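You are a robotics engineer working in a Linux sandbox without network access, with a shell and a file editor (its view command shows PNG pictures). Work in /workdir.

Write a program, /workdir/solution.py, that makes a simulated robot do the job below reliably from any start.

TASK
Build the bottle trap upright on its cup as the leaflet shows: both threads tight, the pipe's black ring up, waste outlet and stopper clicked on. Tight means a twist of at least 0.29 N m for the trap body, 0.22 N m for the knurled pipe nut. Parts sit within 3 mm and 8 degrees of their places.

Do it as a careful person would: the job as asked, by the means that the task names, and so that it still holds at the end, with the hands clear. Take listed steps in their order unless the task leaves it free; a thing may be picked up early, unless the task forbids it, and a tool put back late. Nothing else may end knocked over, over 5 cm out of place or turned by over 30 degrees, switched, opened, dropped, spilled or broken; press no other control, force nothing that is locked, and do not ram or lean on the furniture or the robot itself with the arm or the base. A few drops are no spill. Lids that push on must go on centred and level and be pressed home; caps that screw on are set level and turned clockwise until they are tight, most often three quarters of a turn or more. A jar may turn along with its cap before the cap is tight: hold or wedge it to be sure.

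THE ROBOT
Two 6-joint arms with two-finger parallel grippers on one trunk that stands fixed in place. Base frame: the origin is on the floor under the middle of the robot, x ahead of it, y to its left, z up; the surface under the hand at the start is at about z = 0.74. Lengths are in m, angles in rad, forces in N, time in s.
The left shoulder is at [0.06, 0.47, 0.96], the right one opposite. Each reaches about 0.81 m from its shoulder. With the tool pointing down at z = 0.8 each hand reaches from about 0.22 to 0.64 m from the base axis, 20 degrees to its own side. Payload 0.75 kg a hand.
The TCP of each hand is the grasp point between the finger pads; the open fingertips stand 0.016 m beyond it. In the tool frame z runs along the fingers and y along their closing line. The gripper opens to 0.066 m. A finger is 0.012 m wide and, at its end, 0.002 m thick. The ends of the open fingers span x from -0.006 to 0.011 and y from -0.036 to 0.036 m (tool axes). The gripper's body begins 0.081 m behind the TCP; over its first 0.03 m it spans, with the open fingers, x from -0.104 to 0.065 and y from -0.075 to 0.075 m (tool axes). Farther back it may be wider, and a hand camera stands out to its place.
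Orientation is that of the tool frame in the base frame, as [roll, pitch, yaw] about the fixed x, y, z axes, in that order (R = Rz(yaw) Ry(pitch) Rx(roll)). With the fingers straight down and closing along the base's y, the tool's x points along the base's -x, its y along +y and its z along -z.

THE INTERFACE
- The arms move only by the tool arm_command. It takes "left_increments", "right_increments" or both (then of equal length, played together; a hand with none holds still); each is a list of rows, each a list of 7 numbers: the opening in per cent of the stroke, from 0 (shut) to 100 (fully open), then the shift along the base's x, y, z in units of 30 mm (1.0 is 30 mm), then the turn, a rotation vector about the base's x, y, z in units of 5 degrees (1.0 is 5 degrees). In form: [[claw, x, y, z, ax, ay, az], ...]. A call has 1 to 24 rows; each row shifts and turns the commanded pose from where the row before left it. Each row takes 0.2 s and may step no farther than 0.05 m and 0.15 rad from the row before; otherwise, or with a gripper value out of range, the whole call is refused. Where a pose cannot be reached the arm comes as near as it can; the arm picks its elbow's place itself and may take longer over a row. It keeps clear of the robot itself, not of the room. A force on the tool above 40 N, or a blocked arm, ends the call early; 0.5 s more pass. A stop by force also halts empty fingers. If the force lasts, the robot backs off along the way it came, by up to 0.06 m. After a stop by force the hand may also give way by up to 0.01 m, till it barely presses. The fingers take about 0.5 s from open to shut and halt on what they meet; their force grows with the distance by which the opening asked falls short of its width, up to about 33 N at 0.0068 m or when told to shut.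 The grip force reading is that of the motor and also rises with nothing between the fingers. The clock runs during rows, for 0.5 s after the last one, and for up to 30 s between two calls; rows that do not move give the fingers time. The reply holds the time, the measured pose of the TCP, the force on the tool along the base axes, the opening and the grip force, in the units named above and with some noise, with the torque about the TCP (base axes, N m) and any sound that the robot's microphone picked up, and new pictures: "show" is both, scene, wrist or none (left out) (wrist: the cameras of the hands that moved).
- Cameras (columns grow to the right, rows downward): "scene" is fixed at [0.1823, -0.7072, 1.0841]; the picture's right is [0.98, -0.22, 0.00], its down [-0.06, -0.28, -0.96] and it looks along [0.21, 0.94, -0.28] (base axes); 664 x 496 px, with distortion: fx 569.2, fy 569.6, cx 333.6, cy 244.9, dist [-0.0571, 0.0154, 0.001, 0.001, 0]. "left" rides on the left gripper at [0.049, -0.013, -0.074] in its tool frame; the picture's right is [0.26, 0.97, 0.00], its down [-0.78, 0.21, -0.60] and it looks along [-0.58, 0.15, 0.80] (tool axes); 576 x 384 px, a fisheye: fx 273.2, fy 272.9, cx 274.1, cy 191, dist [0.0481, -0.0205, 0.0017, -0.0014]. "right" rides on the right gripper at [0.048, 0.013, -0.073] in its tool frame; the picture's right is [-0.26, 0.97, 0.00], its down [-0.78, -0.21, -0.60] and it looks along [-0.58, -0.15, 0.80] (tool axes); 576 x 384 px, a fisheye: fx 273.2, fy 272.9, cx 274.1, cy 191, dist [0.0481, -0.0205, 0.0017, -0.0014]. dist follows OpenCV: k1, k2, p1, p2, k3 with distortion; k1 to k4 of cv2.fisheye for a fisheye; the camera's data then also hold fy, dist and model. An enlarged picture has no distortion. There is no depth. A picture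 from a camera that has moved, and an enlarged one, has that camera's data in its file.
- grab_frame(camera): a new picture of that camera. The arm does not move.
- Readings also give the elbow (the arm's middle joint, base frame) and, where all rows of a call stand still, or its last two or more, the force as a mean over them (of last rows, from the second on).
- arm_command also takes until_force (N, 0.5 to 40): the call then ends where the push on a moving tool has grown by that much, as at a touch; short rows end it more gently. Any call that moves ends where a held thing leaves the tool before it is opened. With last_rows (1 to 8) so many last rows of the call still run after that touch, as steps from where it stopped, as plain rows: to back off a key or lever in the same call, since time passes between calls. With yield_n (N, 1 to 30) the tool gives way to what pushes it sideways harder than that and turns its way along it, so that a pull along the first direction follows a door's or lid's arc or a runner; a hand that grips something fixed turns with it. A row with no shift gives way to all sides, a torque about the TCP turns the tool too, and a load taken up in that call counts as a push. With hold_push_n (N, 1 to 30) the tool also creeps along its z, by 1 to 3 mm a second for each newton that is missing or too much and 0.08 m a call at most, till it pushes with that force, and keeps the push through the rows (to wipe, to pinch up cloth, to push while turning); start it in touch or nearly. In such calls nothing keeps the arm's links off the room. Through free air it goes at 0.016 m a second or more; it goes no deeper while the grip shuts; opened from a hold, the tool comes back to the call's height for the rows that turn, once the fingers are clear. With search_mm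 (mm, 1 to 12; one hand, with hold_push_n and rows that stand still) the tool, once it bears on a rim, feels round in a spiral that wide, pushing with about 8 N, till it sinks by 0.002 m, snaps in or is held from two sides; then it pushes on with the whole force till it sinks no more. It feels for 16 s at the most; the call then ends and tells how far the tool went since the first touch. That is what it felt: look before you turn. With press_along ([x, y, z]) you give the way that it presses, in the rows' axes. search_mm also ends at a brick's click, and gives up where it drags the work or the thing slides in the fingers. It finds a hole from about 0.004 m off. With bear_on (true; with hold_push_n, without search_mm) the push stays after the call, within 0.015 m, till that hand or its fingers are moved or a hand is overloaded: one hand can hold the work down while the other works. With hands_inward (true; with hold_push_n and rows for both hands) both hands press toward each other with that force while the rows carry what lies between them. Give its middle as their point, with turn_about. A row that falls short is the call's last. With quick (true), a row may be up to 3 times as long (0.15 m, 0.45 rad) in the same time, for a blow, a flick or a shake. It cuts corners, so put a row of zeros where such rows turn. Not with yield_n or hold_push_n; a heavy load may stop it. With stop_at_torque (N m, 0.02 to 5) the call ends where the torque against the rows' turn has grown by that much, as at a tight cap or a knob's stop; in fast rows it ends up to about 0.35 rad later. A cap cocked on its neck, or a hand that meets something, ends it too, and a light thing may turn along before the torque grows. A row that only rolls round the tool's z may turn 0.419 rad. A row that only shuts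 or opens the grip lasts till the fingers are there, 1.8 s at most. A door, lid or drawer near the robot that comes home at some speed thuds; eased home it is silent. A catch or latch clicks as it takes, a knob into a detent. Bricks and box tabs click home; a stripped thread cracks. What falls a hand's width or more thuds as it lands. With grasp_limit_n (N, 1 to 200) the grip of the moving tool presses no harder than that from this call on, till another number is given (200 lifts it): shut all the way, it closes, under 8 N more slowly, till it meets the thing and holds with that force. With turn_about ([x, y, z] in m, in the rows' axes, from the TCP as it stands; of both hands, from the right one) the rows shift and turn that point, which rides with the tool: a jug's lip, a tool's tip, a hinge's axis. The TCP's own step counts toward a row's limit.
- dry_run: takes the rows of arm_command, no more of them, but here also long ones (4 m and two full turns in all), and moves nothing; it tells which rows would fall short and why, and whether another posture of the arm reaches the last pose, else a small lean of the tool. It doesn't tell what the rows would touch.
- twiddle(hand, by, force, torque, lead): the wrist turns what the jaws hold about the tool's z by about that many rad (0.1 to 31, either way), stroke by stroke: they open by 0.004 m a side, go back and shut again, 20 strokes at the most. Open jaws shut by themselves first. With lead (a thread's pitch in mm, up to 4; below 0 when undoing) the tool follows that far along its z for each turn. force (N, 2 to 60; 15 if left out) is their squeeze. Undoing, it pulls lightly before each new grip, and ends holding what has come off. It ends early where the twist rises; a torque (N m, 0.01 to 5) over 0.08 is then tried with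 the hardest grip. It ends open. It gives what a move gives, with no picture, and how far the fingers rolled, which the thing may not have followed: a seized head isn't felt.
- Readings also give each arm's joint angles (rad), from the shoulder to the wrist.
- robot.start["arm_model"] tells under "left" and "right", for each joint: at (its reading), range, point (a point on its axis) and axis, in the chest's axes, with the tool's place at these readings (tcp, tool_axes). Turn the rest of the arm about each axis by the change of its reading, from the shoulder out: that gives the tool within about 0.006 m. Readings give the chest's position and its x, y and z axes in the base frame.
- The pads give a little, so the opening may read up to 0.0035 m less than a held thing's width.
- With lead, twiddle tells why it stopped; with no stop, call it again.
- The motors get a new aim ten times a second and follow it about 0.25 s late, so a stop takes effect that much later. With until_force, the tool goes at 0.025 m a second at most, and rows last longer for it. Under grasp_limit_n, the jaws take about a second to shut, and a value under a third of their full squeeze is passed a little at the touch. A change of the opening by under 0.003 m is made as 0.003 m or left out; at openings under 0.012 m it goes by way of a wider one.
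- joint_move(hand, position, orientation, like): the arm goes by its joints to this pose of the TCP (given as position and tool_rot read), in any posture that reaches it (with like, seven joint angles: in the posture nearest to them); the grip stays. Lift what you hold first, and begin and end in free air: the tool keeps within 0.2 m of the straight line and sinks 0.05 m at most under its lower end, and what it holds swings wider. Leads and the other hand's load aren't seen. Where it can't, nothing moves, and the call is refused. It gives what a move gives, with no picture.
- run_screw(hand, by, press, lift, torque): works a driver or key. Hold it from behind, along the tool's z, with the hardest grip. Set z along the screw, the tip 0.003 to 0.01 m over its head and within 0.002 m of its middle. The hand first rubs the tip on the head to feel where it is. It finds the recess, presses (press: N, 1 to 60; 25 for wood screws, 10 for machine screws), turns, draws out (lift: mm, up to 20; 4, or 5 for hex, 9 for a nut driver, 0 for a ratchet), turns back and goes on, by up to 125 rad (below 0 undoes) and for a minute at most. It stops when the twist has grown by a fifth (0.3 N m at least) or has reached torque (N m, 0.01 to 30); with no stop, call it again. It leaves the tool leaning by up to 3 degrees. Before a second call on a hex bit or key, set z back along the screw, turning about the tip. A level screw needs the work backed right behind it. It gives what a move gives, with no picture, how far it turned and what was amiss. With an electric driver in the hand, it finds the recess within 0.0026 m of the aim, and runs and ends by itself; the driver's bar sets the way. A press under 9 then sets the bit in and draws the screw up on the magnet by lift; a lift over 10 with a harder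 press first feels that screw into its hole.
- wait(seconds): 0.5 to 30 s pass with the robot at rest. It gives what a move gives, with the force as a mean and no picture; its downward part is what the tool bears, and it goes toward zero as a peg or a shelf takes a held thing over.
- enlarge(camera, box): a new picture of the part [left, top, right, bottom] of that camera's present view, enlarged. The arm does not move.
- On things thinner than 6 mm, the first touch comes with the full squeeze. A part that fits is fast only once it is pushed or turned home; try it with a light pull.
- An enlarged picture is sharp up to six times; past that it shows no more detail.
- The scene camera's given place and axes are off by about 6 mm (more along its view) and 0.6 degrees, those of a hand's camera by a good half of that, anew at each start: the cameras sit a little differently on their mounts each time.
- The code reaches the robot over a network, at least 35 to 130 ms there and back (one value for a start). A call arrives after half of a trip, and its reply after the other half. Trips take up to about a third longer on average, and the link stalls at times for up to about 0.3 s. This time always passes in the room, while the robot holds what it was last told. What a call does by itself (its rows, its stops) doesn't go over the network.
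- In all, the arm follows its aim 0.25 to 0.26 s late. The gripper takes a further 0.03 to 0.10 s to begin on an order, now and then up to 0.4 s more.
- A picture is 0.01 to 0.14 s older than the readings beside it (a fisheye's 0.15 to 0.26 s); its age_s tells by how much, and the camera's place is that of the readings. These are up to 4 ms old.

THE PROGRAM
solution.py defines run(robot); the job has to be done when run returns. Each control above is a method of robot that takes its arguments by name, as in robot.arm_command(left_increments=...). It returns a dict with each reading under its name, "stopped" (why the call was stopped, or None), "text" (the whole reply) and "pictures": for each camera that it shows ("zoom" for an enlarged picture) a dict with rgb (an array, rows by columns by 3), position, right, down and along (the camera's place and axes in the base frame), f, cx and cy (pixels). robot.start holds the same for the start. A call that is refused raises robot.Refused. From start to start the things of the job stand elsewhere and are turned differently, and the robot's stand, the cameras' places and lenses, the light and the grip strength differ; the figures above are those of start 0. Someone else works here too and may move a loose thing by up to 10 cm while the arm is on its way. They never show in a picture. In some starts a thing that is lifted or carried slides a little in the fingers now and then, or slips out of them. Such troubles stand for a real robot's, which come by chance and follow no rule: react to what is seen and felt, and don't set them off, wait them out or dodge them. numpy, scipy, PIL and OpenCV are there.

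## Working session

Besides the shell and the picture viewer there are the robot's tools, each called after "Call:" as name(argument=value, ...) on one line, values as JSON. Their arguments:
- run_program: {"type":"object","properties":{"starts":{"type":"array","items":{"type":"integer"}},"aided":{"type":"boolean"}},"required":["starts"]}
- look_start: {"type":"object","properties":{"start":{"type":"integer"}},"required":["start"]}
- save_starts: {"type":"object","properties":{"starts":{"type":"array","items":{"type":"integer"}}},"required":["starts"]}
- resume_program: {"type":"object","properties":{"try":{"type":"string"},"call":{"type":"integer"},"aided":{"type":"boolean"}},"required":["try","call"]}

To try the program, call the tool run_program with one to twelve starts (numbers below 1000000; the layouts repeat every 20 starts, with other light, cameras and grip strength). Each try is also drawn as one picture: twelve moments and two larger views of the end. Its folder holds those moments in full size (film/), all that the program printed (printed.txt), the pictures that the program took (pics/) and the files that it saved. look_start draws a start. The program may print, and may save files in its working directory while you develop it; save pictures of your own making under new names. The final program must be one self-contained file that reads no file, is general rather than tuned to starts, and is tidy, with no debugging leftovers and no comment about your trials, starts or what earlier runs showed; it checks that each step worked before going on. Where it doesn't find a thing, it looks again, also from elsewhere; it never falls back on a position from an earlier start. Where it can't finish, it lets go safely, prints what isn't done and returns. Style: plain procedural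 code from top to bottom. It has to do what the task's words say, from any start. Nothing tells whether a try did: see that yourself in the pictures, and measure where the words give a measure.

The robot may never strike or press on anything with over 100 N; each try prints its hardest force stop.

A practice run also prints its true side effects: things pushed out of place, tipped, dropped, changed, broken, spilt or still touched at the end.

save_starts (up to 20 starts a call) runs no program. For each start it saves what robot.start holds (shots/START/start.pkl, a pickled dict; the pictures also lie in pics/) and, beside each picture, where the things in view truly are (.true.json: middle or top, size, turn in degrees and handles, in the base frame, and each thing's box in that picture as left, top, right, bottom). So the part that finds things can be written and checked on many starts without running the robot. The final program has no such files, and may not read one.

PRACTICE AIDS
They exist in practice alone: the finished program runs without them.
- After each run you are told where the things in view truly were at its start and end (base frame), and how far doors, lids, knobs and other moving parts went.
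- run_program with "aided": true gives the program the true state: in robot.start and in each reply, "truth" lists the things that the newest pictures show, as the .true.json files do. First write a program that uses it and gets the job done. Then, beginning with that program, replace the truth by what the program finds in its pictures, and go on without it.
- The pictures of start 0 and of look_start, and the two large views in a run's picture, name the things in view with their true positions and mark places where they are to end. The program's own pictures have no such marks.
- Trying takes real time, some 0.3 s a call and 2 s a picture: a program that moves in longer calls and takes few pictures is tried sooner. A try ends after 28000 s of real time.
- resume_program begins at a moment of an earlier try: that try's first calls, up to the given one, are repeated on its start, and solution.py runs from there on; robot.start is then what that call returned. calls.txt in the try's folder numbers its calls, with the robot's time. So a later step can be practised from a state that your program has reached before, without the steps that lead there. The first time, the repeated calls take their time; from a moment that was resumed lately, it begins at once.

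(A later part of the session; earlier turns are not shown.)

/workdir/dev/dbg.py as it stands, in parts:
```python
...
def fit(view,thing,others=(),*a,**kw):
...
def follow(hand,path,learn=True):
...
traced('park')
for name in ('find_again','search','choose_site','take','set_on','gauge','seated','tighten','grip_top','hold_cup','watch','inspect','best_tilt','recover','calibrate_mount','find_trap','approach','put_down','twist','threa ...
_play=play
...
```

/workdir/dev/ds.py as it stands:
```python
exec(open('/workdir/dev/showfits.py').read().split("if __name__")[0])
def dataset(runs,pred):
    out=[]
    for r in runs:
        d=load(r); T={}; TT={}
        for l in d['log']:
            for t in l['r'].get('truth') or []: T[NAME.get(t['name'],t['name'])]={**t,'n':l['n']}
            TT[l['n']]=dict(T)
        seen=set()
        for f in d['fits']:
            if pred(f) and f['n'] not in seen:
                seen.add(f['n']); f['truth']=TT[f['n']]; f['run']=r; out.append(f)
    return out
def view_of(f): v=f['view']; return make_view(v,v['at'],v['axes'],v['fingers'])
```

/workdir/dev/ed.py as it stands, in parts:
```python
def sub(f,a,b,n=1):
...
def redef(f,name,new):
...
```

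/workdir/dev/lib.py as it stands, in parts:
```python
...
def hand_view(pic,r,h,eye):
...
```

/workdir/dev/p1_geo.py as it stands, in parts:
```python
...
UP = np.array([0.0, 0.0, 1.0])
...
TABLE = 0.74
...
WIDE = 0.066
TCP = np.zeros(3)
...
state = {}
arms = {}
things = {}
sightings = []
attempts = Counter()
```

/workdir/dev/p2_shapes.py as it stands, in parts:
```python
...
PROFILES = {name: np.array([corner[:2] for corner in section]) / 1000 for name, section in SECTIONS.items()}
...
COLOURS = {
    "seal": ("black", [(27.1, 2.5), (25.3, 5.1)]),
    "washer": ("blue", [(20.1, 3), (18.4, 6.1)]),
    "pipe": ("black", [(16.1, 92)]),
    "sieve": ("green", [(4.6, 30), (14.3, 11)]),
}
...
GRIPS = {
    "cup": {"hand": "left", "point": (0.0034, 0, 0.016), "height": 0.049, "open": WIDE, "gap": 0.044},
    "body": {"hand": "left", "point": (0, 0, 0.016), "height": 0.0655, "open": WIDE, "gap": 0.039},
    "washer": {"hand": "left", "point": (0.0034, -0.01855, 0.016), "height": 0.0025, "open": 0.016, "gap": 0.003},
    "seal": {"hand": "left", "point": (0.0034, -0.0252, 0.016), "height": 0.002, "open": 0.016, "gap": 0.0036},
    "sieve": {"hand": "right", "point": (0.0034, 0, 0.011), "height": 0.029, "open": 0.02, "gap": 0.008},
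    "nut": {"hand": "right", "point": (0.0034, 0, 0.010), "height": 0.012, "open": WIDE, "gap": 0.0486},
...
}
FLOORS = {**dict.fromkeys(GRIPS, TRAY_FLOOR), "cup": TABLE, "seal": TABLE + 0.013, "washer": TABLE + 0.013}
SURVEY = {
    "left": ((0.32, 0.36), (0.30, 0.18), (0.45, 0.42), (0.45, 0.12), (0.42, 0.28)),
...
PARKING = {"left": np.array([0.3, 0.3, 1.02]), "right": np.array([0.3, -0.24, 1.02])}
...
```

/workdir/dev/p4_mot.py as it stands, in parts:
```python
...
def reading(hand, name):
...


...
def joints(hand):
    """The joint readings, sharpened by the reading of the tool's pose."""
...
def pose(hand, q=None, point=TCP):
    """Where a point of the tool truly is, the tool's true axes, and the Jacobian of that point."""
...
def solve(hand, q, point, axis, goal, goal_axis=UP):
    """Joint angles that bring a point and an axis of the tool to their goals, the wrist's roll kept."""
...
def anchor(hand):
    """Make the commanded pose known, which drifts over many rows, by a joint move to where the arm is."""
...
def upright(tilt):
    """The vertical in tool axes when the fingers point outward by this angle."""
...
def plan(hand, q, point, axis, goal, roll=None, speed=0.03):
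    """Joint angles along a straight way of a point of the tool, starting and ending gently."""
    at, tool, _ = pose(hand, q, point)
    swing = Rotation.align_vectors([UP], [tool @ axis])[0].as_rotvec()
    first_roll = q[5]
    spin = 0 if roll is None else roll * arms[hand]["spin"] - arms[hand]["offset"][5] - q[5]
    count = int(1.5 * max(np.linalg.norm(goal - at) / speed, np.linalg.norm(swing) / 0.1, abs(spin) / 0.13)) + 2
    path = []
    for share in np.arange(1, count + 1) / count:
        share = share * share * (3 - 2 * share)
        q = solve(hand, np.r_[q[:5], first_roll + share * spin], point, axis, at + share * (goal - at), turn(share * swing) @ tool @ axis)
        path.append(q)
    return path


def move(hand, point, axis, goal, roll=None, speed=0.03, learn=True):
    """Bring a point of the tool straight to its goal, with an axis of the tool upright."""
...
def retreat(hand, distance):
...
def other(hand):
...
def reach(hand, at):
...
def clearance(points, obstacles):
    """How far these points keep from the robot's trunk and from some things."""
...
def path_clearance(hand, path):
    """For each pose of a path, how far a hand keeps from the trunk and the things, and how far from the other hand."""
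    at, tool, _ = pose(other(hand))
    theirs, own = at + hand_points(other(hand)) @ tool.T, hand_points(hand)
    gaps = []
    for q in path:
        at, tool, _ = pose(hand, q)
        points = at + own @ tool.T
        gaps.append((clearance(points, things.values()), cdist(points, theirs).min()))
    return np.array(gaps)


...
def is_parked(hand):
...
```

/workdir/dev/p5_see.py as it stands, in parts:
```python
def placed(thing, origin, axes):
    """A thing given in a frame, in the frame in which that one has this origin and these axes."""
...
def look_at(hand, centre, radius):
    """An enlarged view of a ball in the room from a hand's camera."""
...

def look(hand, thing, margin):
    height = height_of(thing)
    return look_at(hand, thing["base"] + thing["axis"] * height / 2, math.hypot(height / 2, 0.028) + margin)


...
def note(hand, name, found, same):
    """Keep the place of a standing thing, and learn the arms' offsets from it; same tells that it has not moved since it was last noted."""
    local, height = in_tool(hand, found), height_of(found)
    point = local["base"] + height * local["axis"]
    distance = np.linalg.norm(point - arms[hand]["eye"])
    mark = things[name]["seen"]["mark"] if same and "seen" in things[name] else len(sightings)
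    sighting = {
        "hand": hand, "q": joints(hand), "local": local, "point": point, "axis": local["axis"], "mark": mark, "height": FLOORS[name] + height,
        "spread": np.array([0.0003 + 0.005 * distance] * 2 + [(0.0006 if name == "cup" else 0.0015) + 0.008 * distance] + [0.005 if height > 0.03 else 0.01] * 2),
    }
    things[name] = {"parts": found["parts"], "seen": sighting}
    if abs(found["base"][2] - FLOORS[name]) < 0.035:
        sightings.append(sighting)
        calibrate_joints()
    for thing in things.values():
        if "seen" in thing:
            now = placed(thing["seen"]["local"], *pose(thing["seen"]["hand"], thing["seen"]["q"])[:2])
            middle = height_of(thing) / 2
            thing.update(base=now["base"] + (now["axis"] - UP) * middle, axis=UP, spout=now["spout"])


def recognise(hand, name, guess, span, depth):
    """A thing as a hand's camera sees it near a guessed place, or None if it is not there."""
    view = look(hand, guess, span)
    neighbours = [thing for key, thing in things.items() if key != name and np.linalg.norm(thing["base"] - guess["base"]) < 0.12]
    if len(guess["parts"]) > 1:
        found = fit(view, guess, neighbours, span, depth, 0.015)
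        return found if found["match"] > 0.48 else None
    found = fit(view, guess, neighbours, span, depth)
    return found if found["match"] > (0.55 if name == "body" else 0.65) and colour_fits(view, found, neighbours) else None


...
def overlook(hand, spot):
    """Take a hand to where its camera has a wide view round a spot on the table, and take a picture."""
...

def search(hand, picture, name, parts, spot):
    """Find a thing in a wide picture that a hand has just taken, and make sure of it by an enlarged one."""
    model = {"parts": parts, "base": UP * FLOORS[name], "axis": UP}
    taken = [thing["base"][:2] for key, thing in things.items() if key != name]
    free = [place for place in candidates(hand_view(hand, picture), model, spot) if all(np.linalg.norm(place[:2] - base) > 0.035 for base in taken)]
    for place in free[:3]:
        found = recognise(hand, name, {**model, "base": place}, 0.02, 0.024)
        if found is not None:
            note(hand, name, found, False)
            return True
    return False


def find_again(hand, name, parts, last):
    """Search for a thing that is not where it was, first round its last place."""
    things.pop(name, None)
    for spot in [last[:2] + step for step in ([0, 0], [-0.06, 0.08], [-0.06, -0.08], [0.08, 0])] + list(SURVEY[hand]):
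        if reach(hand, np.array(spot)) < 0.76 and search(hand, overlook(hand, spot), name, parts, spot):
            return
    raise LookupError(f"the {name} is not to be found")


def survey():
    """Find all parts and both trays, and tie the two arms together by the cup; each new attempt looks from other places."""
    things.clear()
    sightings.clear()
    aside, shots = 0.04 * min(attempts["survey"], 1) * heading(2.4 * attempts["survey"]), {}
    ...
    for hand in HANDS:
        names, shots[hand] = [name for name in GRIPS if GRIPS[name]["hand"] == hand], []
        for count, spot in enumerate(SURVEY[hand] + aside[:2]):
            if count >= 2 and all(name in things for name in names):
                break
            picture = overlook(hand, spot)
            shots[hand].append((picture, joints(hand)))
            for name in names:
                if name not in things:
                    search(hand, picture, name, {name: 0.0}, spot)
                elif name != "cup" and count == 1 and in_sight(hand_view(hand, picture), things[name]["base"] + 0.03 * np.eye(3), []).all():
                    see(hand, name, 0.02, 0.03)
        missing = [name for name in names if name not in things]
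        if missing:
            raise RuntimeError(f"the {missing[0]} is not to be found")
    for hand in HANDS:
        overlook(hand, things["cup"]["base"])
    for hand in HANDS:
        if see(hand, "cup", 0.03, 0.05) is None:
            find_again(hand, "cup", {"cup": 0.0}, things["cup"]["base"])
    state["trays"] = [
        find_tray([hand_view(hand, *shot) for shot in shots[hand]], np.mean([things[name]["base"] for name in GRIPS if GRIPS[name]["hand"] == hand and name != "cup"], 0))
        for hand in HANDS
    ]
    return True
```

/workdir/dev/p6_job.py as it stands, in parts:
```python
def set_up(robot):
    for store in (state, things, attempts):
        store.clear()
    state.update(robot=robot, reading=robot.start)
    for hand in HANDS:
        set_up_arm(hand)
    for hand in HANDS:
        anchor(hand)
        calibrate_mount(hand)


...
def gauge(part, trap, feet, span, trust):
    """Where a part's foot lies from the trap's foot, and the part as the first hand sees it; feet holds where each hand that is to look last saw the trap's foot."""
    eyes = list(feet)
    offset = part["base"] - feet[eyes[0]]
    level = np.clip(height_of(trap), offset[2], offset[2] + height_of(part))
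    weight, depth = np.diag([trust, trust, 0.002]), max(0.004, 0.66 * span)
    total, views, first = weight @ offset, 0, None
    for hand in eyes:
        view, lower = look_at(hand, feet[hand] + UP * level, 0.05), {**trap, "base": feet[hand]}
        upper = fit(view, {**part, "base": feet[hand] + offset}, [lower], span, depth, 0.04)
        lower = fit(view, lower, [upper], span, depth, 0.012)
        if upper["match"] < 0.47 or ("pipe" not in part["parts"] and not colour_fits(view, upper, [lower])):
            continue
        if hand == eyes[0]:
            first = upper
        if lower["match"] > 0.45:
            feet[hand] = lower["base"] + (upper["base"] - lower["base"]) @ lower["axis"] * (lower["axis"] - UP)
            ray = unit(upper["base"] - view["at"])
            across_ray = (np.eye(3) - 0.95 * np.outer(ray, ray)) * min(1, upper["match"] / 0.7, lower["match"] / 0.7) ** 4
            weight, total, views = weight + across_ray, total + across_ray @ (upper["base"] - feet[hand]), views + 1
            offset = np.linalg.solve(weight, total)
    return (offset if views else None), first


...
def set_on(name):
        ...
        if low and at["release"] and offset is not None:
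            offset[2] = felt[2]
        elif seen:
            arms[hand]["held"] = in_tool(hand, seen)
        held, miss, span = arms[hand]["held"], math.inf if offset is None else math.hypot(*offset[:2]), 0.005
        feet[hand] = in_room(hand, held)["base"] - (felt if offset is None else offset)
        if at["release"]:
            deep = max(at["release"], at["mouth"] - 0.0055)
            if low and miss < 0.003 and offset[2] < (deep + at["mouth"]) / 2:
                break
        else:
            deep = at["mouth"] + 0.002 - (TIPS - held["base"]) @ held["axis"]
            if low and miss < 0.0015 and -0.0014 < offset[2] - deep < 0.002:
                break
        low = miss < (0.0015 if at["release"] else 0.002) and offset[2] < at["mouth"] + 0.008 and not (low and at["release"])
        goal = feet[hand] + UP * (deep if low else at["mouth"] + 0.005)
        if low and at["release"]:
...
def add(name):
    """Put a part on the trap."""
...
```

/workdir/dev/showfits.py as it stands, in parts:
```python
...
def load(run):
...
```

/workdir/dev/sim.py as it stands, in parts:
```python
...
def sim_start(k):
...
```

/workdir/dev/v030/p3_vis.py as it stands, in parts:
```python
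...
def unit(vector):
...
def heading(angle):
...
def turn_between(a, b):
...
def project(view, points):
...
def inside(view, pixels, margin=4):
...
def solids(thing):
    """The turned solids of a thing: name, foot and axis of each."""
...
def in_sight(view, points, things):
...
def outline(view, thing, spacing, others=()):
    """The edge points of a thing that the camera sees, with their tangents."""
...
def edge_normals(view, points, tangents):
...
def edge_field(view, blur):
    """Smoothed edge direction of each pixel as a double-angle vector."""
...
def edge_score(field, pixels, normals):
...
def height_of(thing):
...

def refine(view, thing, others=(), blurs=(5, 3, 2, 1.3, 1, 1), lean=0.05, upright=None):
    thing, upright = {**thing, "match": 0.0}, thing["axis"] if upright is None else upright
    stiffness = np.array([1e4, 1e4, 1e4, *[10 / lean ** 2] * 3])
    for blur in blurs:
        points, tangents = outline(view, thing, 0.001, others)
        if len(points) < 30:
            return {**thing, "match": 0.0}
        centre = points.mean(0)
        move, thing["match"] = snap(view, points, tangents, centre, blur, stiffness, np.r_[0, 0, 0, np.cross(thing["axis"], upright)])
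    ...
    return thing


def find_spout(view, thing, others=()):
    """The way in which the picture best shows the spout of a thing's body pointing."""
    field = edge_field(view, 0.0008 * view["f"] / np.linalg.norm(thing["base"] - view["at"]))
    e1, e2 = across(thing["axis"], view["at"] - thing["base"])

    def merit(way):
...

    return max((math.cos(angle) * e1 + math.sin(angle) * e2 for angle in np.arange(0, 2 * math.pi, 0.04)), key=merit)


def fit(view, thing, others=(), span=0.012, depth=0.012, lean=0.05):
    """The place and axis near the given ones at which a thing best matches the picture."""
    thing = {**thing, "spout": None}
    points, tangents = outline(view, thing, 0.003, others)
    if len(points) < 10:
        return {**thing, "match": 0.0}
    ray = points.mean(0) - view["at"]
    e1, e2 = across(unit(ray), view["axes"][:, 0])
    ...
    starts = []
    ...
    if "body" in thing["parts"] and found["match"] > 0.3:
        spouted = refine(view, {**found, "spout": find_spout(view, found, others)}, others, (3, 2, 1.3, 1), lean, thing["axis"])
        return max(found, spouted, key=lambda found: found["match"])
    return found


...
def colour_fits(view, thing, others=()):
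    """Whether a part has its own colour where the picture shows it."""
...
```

View /workdir/view/a.png

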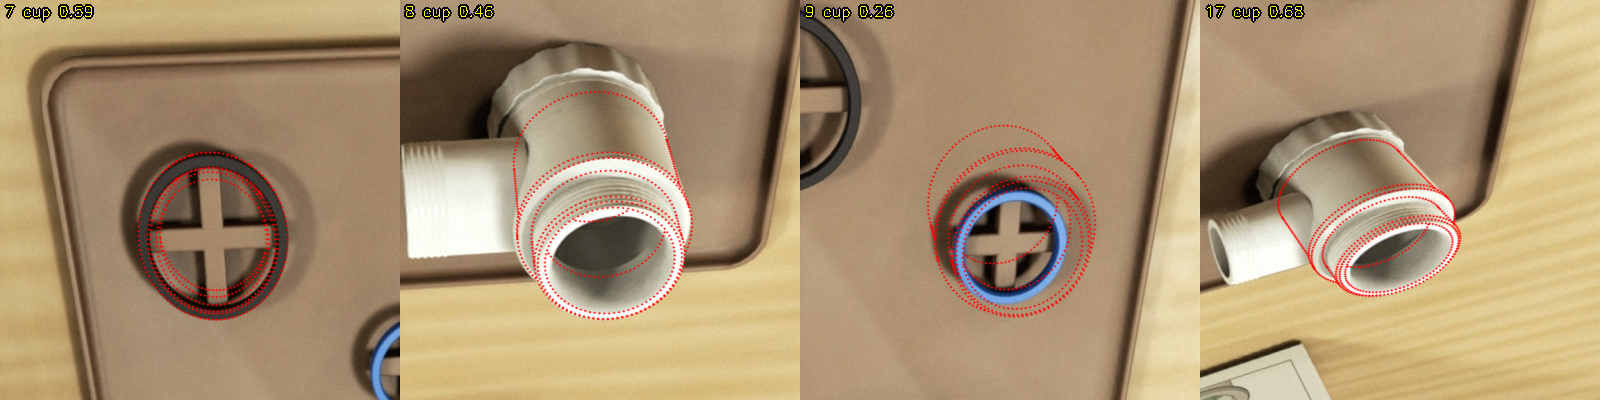

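```bash
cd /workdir
cat > dev/x12.py <<'E'
exec(open('/workdir/dev/ds.py').read())
import collections
rows=collections.defaultdict(list)
for r in sorted(glob.glob('/workdir/runs/032_*')):
    d=load(r.split('/')[-1]); T={}; TT={}; H={}
    for l in d['log']:
        for t in l['r'].get('truth') or []: T[NAME.get(t['name'],t['name'])]={**t,'n':l['n']}
        TT[l['n']]=dict(T); H[l['n']]=l['kw'].get('camera')
    F=d['fits']
    for a,b in zip(F,F[1:]):
        if a['n']==b['n'] and len(a['a'])==3 and a['a'][2]==0.04:
            n=list(a['thing']['parts'])[0]; t=TT[a['n']]
            def tb(n): y=np.radians(t[n]['yaw']); return np.array([*t[n]['centre'][:2],t[n]['foot_top_z'][0]])-heading(y)*0.0135*(n=='body')
            v=view_of(a); cu=len(outline(v,a['thing'],0.001,[b['thing']])[0]); cl=len(outline(v,b['thing'],0.001,[a['thing']])[0])
            e=(a['thing']['base']-b['thing']['base']-(tb(n)-tb('cup')))*1e3; ray=unit(a['thing']['base']-v['at'])
            rows[n,H[a['n']]].append((cu,cl,a['thing']['match'],b['thing']['match'],np.linalg.norm(e-ray*(e@ray)),abs(e@ray)))
for k in sorted(rows):
    R=np.array(rows[k]); ok=(R[:,2]>0.47)&(R[:,3]>0.45)
    print(k,len(R),ok.sum(),'upper n',np.percentile(R[:,0],[5,50]).round(),'lower n',np.percentile(R[:,1],[5,50]).round(),'m',np.percentile(R[:,2],[5,50]),np.percentile(R[:,3],[5,50]),'perp',np.percentile(R[ok,4],[50,95,100]).round(1),'ray',np.percentile(R[ok,5],[50,95,100]).round(1))
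A=np.vstack([rows[k] for k in rows]); A=A[(A[:,2]>0.47)&(A[:,3]>0.45)]; print(A[(A[:,4]>2.5)|(A[:,5]>5)].round(2))
E
python3 dev/x12.py
```

```text
('body', 'left') 29 27 upper n [311. 574.] lower n [124. 335.] m [0.62 0.7 ] [0.48 0.67] perp [1.8 3.6 6.7] ray [ 2.3  9.9 10.5]
('body', 'right') 63 61 upper n [280. 428.] lower n [398. 504.] m [0.59 0.69] [0.6  0.69] perp [0.8 1.7 5.2] ray [0.6 4.1 4.4]
('nut', 'left') 24 24 upper n [240. 326.] lower n [407. 478.] m [0.73 0.8 ] [0.69 0.78] perp [0.9 2.  2.3] ray [0.9 2.  4.9]
('nut', 'right') 54 54 upper n [274. 335.] lower n [310. 566.] m [0.78 0.83] [0.7  0.79] perp [0.8 1.5 1.6] ray [0.7 1.6 2.5]
('outlet', 'left') 22 22 upper n [401. 432.] lower n [367. 508.] m [0.81 0.86] [0.67 0.74] perp [0.7 1.3 1.3] ray [2.5 4.7 5.4]
('outlet', 'right') 22 22 upper n [590. 619.] lower n [277. 342.] m [0.86 0.89] [0.73 0.79] perp [0.6 1.2 1.5] ray [0.5 1.1 1.5]
('pipe', 'left') 26 26 upper n [ 85. 134.] lower n [488. 513.] m [0.81 0.86] [0.77 0.82] perp [0.7 4.8 8.1] ray [0.9 3.6 4. ]
('pipe', 'right') 26 26 upper n [126. 159.] lower n [309. 410.] m [0.83 0.87] [0.71 0.84] perp [0.6 2.6 3.5] ray [0.5 1.6 2.8]
('seal', 'left') 70 70 upper n [240. 257.] lower n [472. 518.] m [0.78 0.84] [0.76 0.8 ] perp [0.7 1.4 1.5] ray [1.7 3.6 4.1]
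('seal', 'right') 70 70 upper n [293. 397.] lower n [494. 622.] m [0.84 0.9 ] [0.8  0.85] perp [1.2 2.5 2.8] ray [1.5 2.5 3.1]
('sieve', 'left') 23 23 upper n [ 69. 267.] lower n [577. 596.] m [0.75 0.8 ] [0.82 0.85] perp [0.7 1.5 1.6] ray [0.8 2.1 2.4]
('sieve', 'right') 23 23 upper n [ 67. 267.] lower n [475. 536.] m [0.8  0.84] [0.84 0.88] perp [0.7 1.3 1.7] ray [0.4 4.5 4.6]
('stopper', 'left') 21 21 upper n [159. 206.] lower n [523. 603.] m [0.52 0.72] [0.84 0.87] perp [1.1 2.3 3.3] ray [ 2.1 15.9 19.4]
('stopper', 'right') 21 21 upper n [169. 193.] lower n [557. 726.] m [0.72 0.84] [0.75 0.8 ] perp [0.9 1.3 1.7] ray [0.7 1.3 1.5]
('washer', 'left') 24 24 upper n [162. 180.] lower n [765. 900.] m [0.76 0.86] [0.74 0.77] perp [0.7 1.5 1.5] ray [0.7 1.3 2.2]
('washer', 'right') 24 24 upper n [225. 246.] lower n [396. 522.] m [0.85 0.9 ] [0.78 0.83] perp [0.9 1.2 1.9] ray [0.6 1.5 1.8]
[[390.   664.     0.93   0.87   2.51   1.78]
 [399.   607.     0.91   0.85   2.81   2.14]
 [384.   665.     0.91   0.87   2.71   2.51]
 [383.   663.     0.91   0.87   2.83   2.7 ]
 [542.   126.     0.65   0.53   3.72   9.68]
 [528.   139.     0.65   0.57   3.3    1.99]
 [558.    35.     0.65   0.68   6.66  10.54]
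 [305.   552.     0.67   0.67   2.79   6.35]
 [648.   325.     0.67   0.56   1.89   9.99]
 [653.   384.     0.68   0.62   1.77   5.6 ]
 [311.   519.     0.67   0.65   1.23   5.72]
 [349.   403.     0.73   0.49   5.22   1.96]
 [153.   466.     0.84   0.88   3.53   2.77]
 [125.   425.     0.82   0.87   2.81   0.25]
 [105.   510.     0.78   0.8    4.04   1.15]
 [ 95.   486.     0.84   0.77   8.13   3.5 ]
 [100.   515.     0.87   0.76   4.13   0.15]
 [105.   521.     0.81   0.85   4.98   0.9 ]
 [ 90.   501.     0.9    0.81   2.53   0.36]
 [397.   556.     0.84   0.68   0.73   5.44]
 [225.   611.     0.55   0.86   3.29  19.36]
 [206.   619.     0.53   0.87   2.33  15.8 ]
 [194.   537.     0.49   0.86   0.94   8.18]
 [206.   607.     0.59   0.85   1.52  15.48]
 [218.   612.     0.52   0.89   1.15  13.7 ]
 [211.   638.     0.53   0.89   1.49  15.89]
 [212.   527.     0.56   0.9    0.43  13.04]]
```

```bash
cd /workdir; mkdir -p dev/v032; cp dev/p[1-6]_*.py dev/v032/; cat > /tmp/ed1.py <<'E'
exec(open('/workdir/dev/ed.py').read())
sub(1,'sightings = []\n','sightings = []\nfallen = set()\n')
sub(2,'''    "seal": ("black", [(27.1, 2.5), (25.3, 5.1)]),
    "washer": ("blue", [(20.1, 3), (18.4, 6.1)]),
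    "pipe": ("black", [(16.1, 92)]),
    "sieve": ("green", [(4.6, 30), (14.3, 11)]),''','''    "seal": ("black", [(27.3, 2.5), (25.3, 5.3)]),
    "washer": ("blue", [(20.3, 3), (18.6, 6.3)]),
    "pipe": ("black", [(16.2, 92)]),
    "sieve": ("green", [(4.7, 30), (14.3, 11), (14.3, -0.2)]),''')
sub(2,'''FLOORS = {''','''
# The tilts in degrees at which a part that has fallen may lie, and the height and width at which it is then pinched
# from the side of its top and from the side of its foot.
RESTS = {"cup": (90, 180), "body": (92, 152, 180), "pipe": (90, 180), "nut": (90, 180), "outlet": (77, 180), "sieve": (90, 118), "stopper": (90, 180)}
PINCHES = {
    "cup": ((0.030, 0.052), (0.020, 0.052)),
    "body": ((0.072, 0.041), (0.010, 0.0545)),
    "pipe": ((0.055, 0.032), (0.045, 0.032)),
    "nut": ((0.011, 0.050), (0.009, 0.050)),
    "outlet": ((0.038, 0.058), (0.018, 0.041)),
    "sieve": ((0.007, 0.0324), (0.005, 0.0324)),
    "stopper": ((0.012, 0.0538), (0.011, 0.0538)),
}
FLOORS = {''')
sub(2,'''SURVEY = {''','''REACH = {"left": 0.56, "right": 0.7}
SURVEY = {''')

# ---- vision
sub(3,'''def refine(''','''def middle_of(thing):
    return thing["base"] + thing["axis"] * height_of(thing) / 2


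def lowest(thing):
    return min(base[2] + (PROFILES[name] @ [-math.hypot(*axis[:2]), axis[2]]).min() for name, base, axis in solids(thing))


def is_upright(thing):
    return thing["axis"][2] > 0.92


def rest_poses(parts):
    """The poses in which a thing may lie on the table after a fall, its middle over the origin."""
    poses = []
    for tilt in np.radians((0, *RESTS.get(list(parts)[-1], ()))):
        for yaw in np.radians(np.arange(0, 360, 10) if 0 < tilt < 3 else [0]):
            thing = {"parts": parts, "base": np.zeros(3), "axis": heading(yaw) * math.sin(tilt) + UP * math.cos(tilt)}
            poses.append({**thing, "base": UP * (TABLE + 0.003 - lowest(thing)) - middle_of(thing) * [1, 1, 0]})
    return poses


def refine(''')
sub(3,'''    thing, upright = {**thing, "match": 0.0}, thing["axis"] if upright is None else upright
''','''    thing, upright = dict(thing), thing["axis"] if upright is None else upright
''')
sub(3,'''        if len(points) < 30:
            return {**thing, "match": 0.0}
''','''        thing["count"] = len(points)
        if len(points) < 30:
            return {**thing, "match": 0.0}
''')
sub(3,'''    thing = {**thing, "spout": None}
    points, tangents = outline(view, thing, 0.003, others)
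    if len(points) < 10:
        return {**thing, "match": 0.0}
''','''    spout, thing = thing.get("spout") if thing.get("gripped") else None, {**thing, "spout": None}
    points, tangents = outline(view, thing, 0.003, others)
    if len(points) < 10:
        return {**thing, "match": 0.0, "count": 0}
''')
sub(3,'''        spouted = refine(view, {**found, "spout": find_spout(view, found, others)}, others, (3, 2, 1.3, 1), lean, thing["axis"])
        return max(found, spouted, key=lambda found: found["match"])
''','''        spouted = refine(view, {**found, "spout": find_spout(view, found, others, spout)}, others, (3, 2, 1.3, 1), lean, thing["axis"])
        return max({**found, "spout": spout}, spouted, key=lambda found: found["match"])
''')
sub(3,'''def find_spout(view, thing, others=()):
    """The way in which the picture best shows the spout of a thing's body pointing."""''','''def find_spout(view, thing, others=(), near=None):
    """The way in which the picture best shows the spout of a thing's body pointing, near a given way or any."""''')
sub(3,'''    return max((math.cos(angle) * e1 + math.sin(angle) * e2 for angle in np.arange(0, 2 * math.pi, 0.04)), key=merit)''','''    ways = [math.cos(angle) * e1 + math.sin(angle) * e2 for angle in np.arange(0, 2 * math.pi, 0.04)]
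    return max((way for way in ways if near is None or way @ near > 0.97 * (ways @ near).max()), key=merit)''')
redef(3,'candidates','''
def candidates(view, models, spot, extent):
    """The models, shifted over the table round a spot to where their outlines match the picture, the best first."""
    field = edge_field(view, 0.0012 * view["f"] / np.linalg.norm(np.r_[spot[:2], TABLE] - view["at"]))
    fine, coarse = np.arange(-0.019, 0.02, 0.002), np.arange(-extent, extent + 0.01, 0.04)
    shifts = np.stack(np.meshgrid(fine, fine, [0.0]), -1).reshape(-1, 3)
    cells = np.stack(np.meshgrid(spot[0] + coarse, spot[1] + coarse, [0.0]), -1).reshape(-1, 3)
    cells = cells[(cells[:, 0] > 0.19) & (cells[:, 0] < 0.65)]
    scored = []
    for model in models:
        for cell in cells[inside(view, project(view, cells + middle_of(model)))]:
            points, tangents = outline({**view, "fingers": ()}, {**model, "base": model["base"] + cell}, 0.004)
            if len(points) >= 15:
                scores = edge_score(field, project(view, points + shifts[:, None]), edge_normals(view, points, tangents)[1])
                if scores.max() > 0.25 and in_sight(view, points + shifts[scores.argmax()], []).mean() > 0.75:
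                    scored.append((scores.max(), {**model, "base": model["base"] + cell + shifts[scores.argmax()]}))
    return [model for _, model in sorted(scored, key=lambda pair: -pair[0])]
''')

# ---- motion
sub(4,'''        path.append(q)
    return path
''','''        path.append(q)
    if np.linalg.norm(pose(hand, q, point)[0] - goal) > 0.02:
        raise RuntimeError(f"the {hand} arm cannot reach its goal")
    return path
''')
sub(4,'''gaps.append((clearance(points, things.values()), cdist(points, theirs).min()))''','''gaps.append((min(clearance(points, things.values()), points[:, 2].min() - TABLE + 0.005), cdist(points, theirs).min()))''')
sub(4,'''how far a hand keeps from the trunk and the things,''','''how far a hand keeps from the trunk, the table and the things,''')
redef(4,'travel','''
def clearest(hand, ways):
    """Follow the first of some paths that is clear, or else the clearest; an idle hand that is in the way makes room."""
    tried = []
    for path in ways:
        gaps = path_clearance(hand, path).min(1)
        tried.append((gaps.min(), path[1:]))
        if gaps.min() > min(0.02, 0.8 * gaps[0], 0.8 * gaps[-1]):
            break
    if not tried:
        raise RuntimeError(f"the {hand} arm cannot reach its goal")
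    path = max(tried, key=lambda way: way[0])[1]
    if path_clearance(hand, path)[:, 1].min() < 0.015 and reading(other(hand), "grasp_force") < 5 and not is_parked(other(hand)):
        retreat(other(hand), 0.08)
        follow(other(hand), plan(other(hand), joints(other(hand)), TCP, upright(0.2), PARKING[other(hand)], 0.0))
    follow(hand, path)


def upright_ways(hand, point, axis, goal, roll):
    """The straight path to a goal, then ever higher ones."""
    q = joints(hand)
    at, tool, _ = pose(hand, q, point)
    for rise in (None, 0.0, 0.015, 0.03, 0.06, 0.1, 0.15):
        path = [q]
        try:
            if rise is not None:
                top = max(at[2], goal[2]) + rise
                path += plan(hand, q, point, tool.T @ UP, np.r_[at[:2], top])
                path += plan(hand, path[-1], point, axis, np.r_[goal[:2], top], roll)
            yield path + plan(hand, path[-1], point, axis, goal, roll)
        except RuntimeError:
            return


def travel(hand, point, axis, goal, roll=0.0):
    """Like move, but over whatever stands in the straight way."""
    if arms[hand]["rows"] > 80 and not arms[hand]["held"]:
        anchor(hand)
    clearest(hand, upright_ways(hand, point, axis, goal, roll))


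def posture(hand, point, goal, tool, near=None):
    """Joint angles, near given ones or with the plainest wrist, that put a point of the tool at a goal with these tool axes; None if there are none."""
    arm, found = arms[hand], []
    for q in [np.r_[joints(hand)[0], 0.3, 1.5, 0, pitch, 0] for pitch in (1.0, -0.5)] if near is None else [near]:
        q = solve(hand, q, TCP, UP, goal - tool @ point, tool[:, 2])
        q[5] += arm["spin"] * turn_between(pose(hand, q)[1], tool) @ tool[:, 2]
        q[5] = (q[5] + math.pi) % (2 * math.pi) - math.pi if near is None else q[5]
        at, axes, _ = pose(hand, q, point)
        margin = np.minimum(q - arm["range"][:, 0], arm["range"][:, 1] - q).min()
        if np.linalg.norm(at - goal) < 0.002 and np.linalg.norm(turn_between(axes, tool)) < 0.02 and margin > (0.2 if near is None else 0.04):
            found.append(q)
    return min(found, key=lambda q: abs(q[3]), default=None)


def sweep(stops, step):
    """A path of joint angles through some stops, resting gently at each."""
    path = stops[:1]
    for first, last in zip(stops, stops[1:]):
        shares = np.linspace(0, 1, int(1.5 * (np.abs(last - first) * [1, 1, 1, 0.5, 0.5, 0.4]).max() / step) + 3)[1:]
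        path += [first + share * share * (3 - 2 * share) * (last - first) for share in shares]
    return path


def raised(hand, q, rise):
    at, tool, _ = pose(hand, q)
    return posture(hand, TCP, at + UP * rise, tool, q)


def swing(hand, goal):
    """Take a hand to any posture by its joints, over whatever stands in the way."""
    q = joints(hand)
    heights = np.array([pose(hand, end)[0][2] for end in (q, goal)])
    ways = [[q, raised(hand, q, rises[0]), raised(hand, goal, rises[1]), goal] for rises in (np.maximum(TABLE + top - heights, 0) for top in (0, 0.1, 0.15, 0.2, 0.26, 0.32))]
    clearest(hand, (sweep(stops, 0.05) for stops in ways if all(stop is not None for stop in stops)))


def glide(hand, point, goal, tool, learn=True):
    """Bring a point of the tool slowly to a goal nearby, with these tool axes."""
    q = posture(hand, point, goal, tool, joints(hand))
    if q is None:
        raise RuntimeError(f"the {hand} arm cannot reach its goal")
    follow(hand, sweep([joints(hand), q], 0.02)[1:], learn)
''')

# ---- seeing
redef(5,'look','''
def look(hand, thing, margin):
    return look_at(hand, middle_of(thing), math.hypot(height_of(thing) / 2, 0.028) + margin)
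''')
sub(5,'''    """Keep the place of a standing thing, and learn the arms' offsets from it; same tells that it has not moved since it was last noted."""''','''    """Keep the place of a thing, and learn the arms' offsets from it if it stands; same tells that it has not moved since it was last noted."""''')
sub(5,'''    if abs(found["base"][2] - FLOORS[name]) < 0.035:
''','''    if name not in fallen and abs(found["base"][2] - FLOORS[name]) < 0.035:
''')
sub(5,'''    for thing in things.values():
        if "seen" in thing:
            now = placed(thing["seen"]["local"], *pose(thing["seen"]["hand"], thing["seen"]["q"])[:2])
            middle = height_of(thing) / 2
            thing.update(base=now["base"] + (now["axis"] - UP) * middle, axis=UP, spout=now["spout"])
''','''    for key, thing in things.items():
        if "seen" in thing:
            now = placed(thing["seen"]["local"], *pose(thing["seen"]["hand"], thing["seen"]["q"])[:2])
            axis = now["axis"] if key in fallen and now["axis"][2] < 0.995 else UP
            thing.update(base=middle_of(now) - axis * height_of(now) / 2, axis=axis, spout=now["spout"])
''')
redef(5,'recognise','''
def recognise(hand, name, guess, span, depth, poses=()):
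    """A thing as a hand's camera sees it near a guess, or there in the best of some other poses; None if it is not there."""
    view, stack = look(hand, guess, span), len(guess["parts"]) > 1
    neighbours = [thing for key, thing in things.items() if key != name and np.linalg.norm(thing["base"] - guess["base"]) < 0.12]
    guesses = candidates(view, poses, middle_of(guess), 0.0)[:6] if poses else [guess]
    fits = [fit(view, guess, neighbours, 0.005 if poses else span, depth, 0.015 if stack and is_upright(guess) else 0.05) for guess in guesses]
    good = [found for found in fits if found["match"] > (0.48 if stack else 0.55 if name == "body" or name in fallen else 0.65) and colour_fits(view, found, neighbours)]
    return max(good, key=lambda found: found["match"], default=None)
''')
redef(5,'search','''
def search(hand, picture, name, parts, spot):
    """Find a thing in a wide picture that a hand has just taken, and make sure of it by an enlarged one."""
    view, poses = hand_view(hand, picture), rest_poses(parts) if name in fallen else ()
    taken, tries = [middle_of(thing) - view["at"] for key, thing in things.items() if key != name], 4 if poses else 3
    for guess in candidates(view, poses or [{"parts": parts, "base": UP * FLOORS[name], "axis": UP}], spot, 0.2 if poses else 0.28):
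        ray = middle_of(guess) - view["at"]
        if tries and all(np.linalg.norm(np.cross(unit(ray), known)) > 0.028 for known in taken):
            found = recognise(hand, name, guess, 0.02, 0.012 if poses else 0.024, poses)
            if found is not None:
                note(hand, name, found, False)
                return True
            taken.append(ray)
            tries -= 1
    return False
''')
redef(5,'find_again','''
def find_again(hand, name, parts, last):
    """Search for a thing that is not where it was, first round its last place; if it is not seen standing there, it may have fallen over."""
    things.pop(name, None)
    near = [(hand, last[:2] + step) for step in ([0, 0], [-0.06, 0.08], [-0.06, -0.08], [0.08, 0])]
    far = [(eye, np.array(spot)) for eye in (hand, other(hand)) if not arms[eye]["held"] for spot in SURVEY[eye]]
    for places in ([] if name in fallen else near, near + far):
        for eye, spot in places:
            if reach(eye, spot) < 0.76 and search(eye, overlook(eye, spot), name, parts, spot):
                return
        fallen.add(name)
    raise LookupError(f"the {name} is not to be found")
''')
sub(5,'''                if name not in things:
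                    search(''','''                if name not in things and (name != "cup" or "body" in things):
                    search(''')
sub(5,'''                elif name != "cup" and count == 1''','''                elif name in things and name != "cup" and count == 1''')
sub(5,'''    state["trays"] = [''','''    state["homes"] = {name: thing["base"] for name, thing in things.items() if name in PINCHES}
    state["trays"] = [''')
sub(2,'''    "cup": {"hand": "left", "point": (0.0034, 0, 0.016), "height": 0.049, "open": WIDE, "gap": 0.044},
    "body": {"hand": "left", "point": (0, 0, 0.016), "height": 0.0655, "open": WIDE, "gap": 0.039},
''','''    "body": {"hand": "left", "point": (0, 0, 0.016), "height": 0.0655, "open": WIDE, "gap": 0.039},
''')
sub(2,'''    "sieve": {"hand": "right", "point"''','''    "cup": {"hand": "left", "point": (0.0034, 0, 0.016), "height": 0.049, "open": WIDE, "gap": 0.044},
    "sieve": {"hand": "right", "point"''')

# ---- job
sub(6,'(state, things, attempts)','(state, things, fallen, attempts)')
sub(6,'''if lower["match"] > 0.45:''','''if lower["match"] > 0.45 and lower["count"] > 200:''')
sub(6,'''            if low and miss < 0.003 and offset[2] < (deep + at["mouth"]) / 2:
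''','''            if low and (miss < 0.003 or name == "body") and felt[2] < (deep + at["mouth"]) / 2:
''')
E
python3 /tmp/ed1.py; python3 -c "
exec(open('/workdir/dev/lib.py').read()); exec(open('/workdir/dev/sim.py').read()); sim_start(0); print(np.degrees(arms['right']['range']).T, np.degrees(arms['left']['range']).T)"
```

```text
[[-175. -104.    2. -175. -105. -175.]
 [ 175.   70.  178.  175.  126.  175.]] [[-175. -104.    2. -175. -105. -175.]
 [ 175.   70.  178.  175.  126.  175.]]
```

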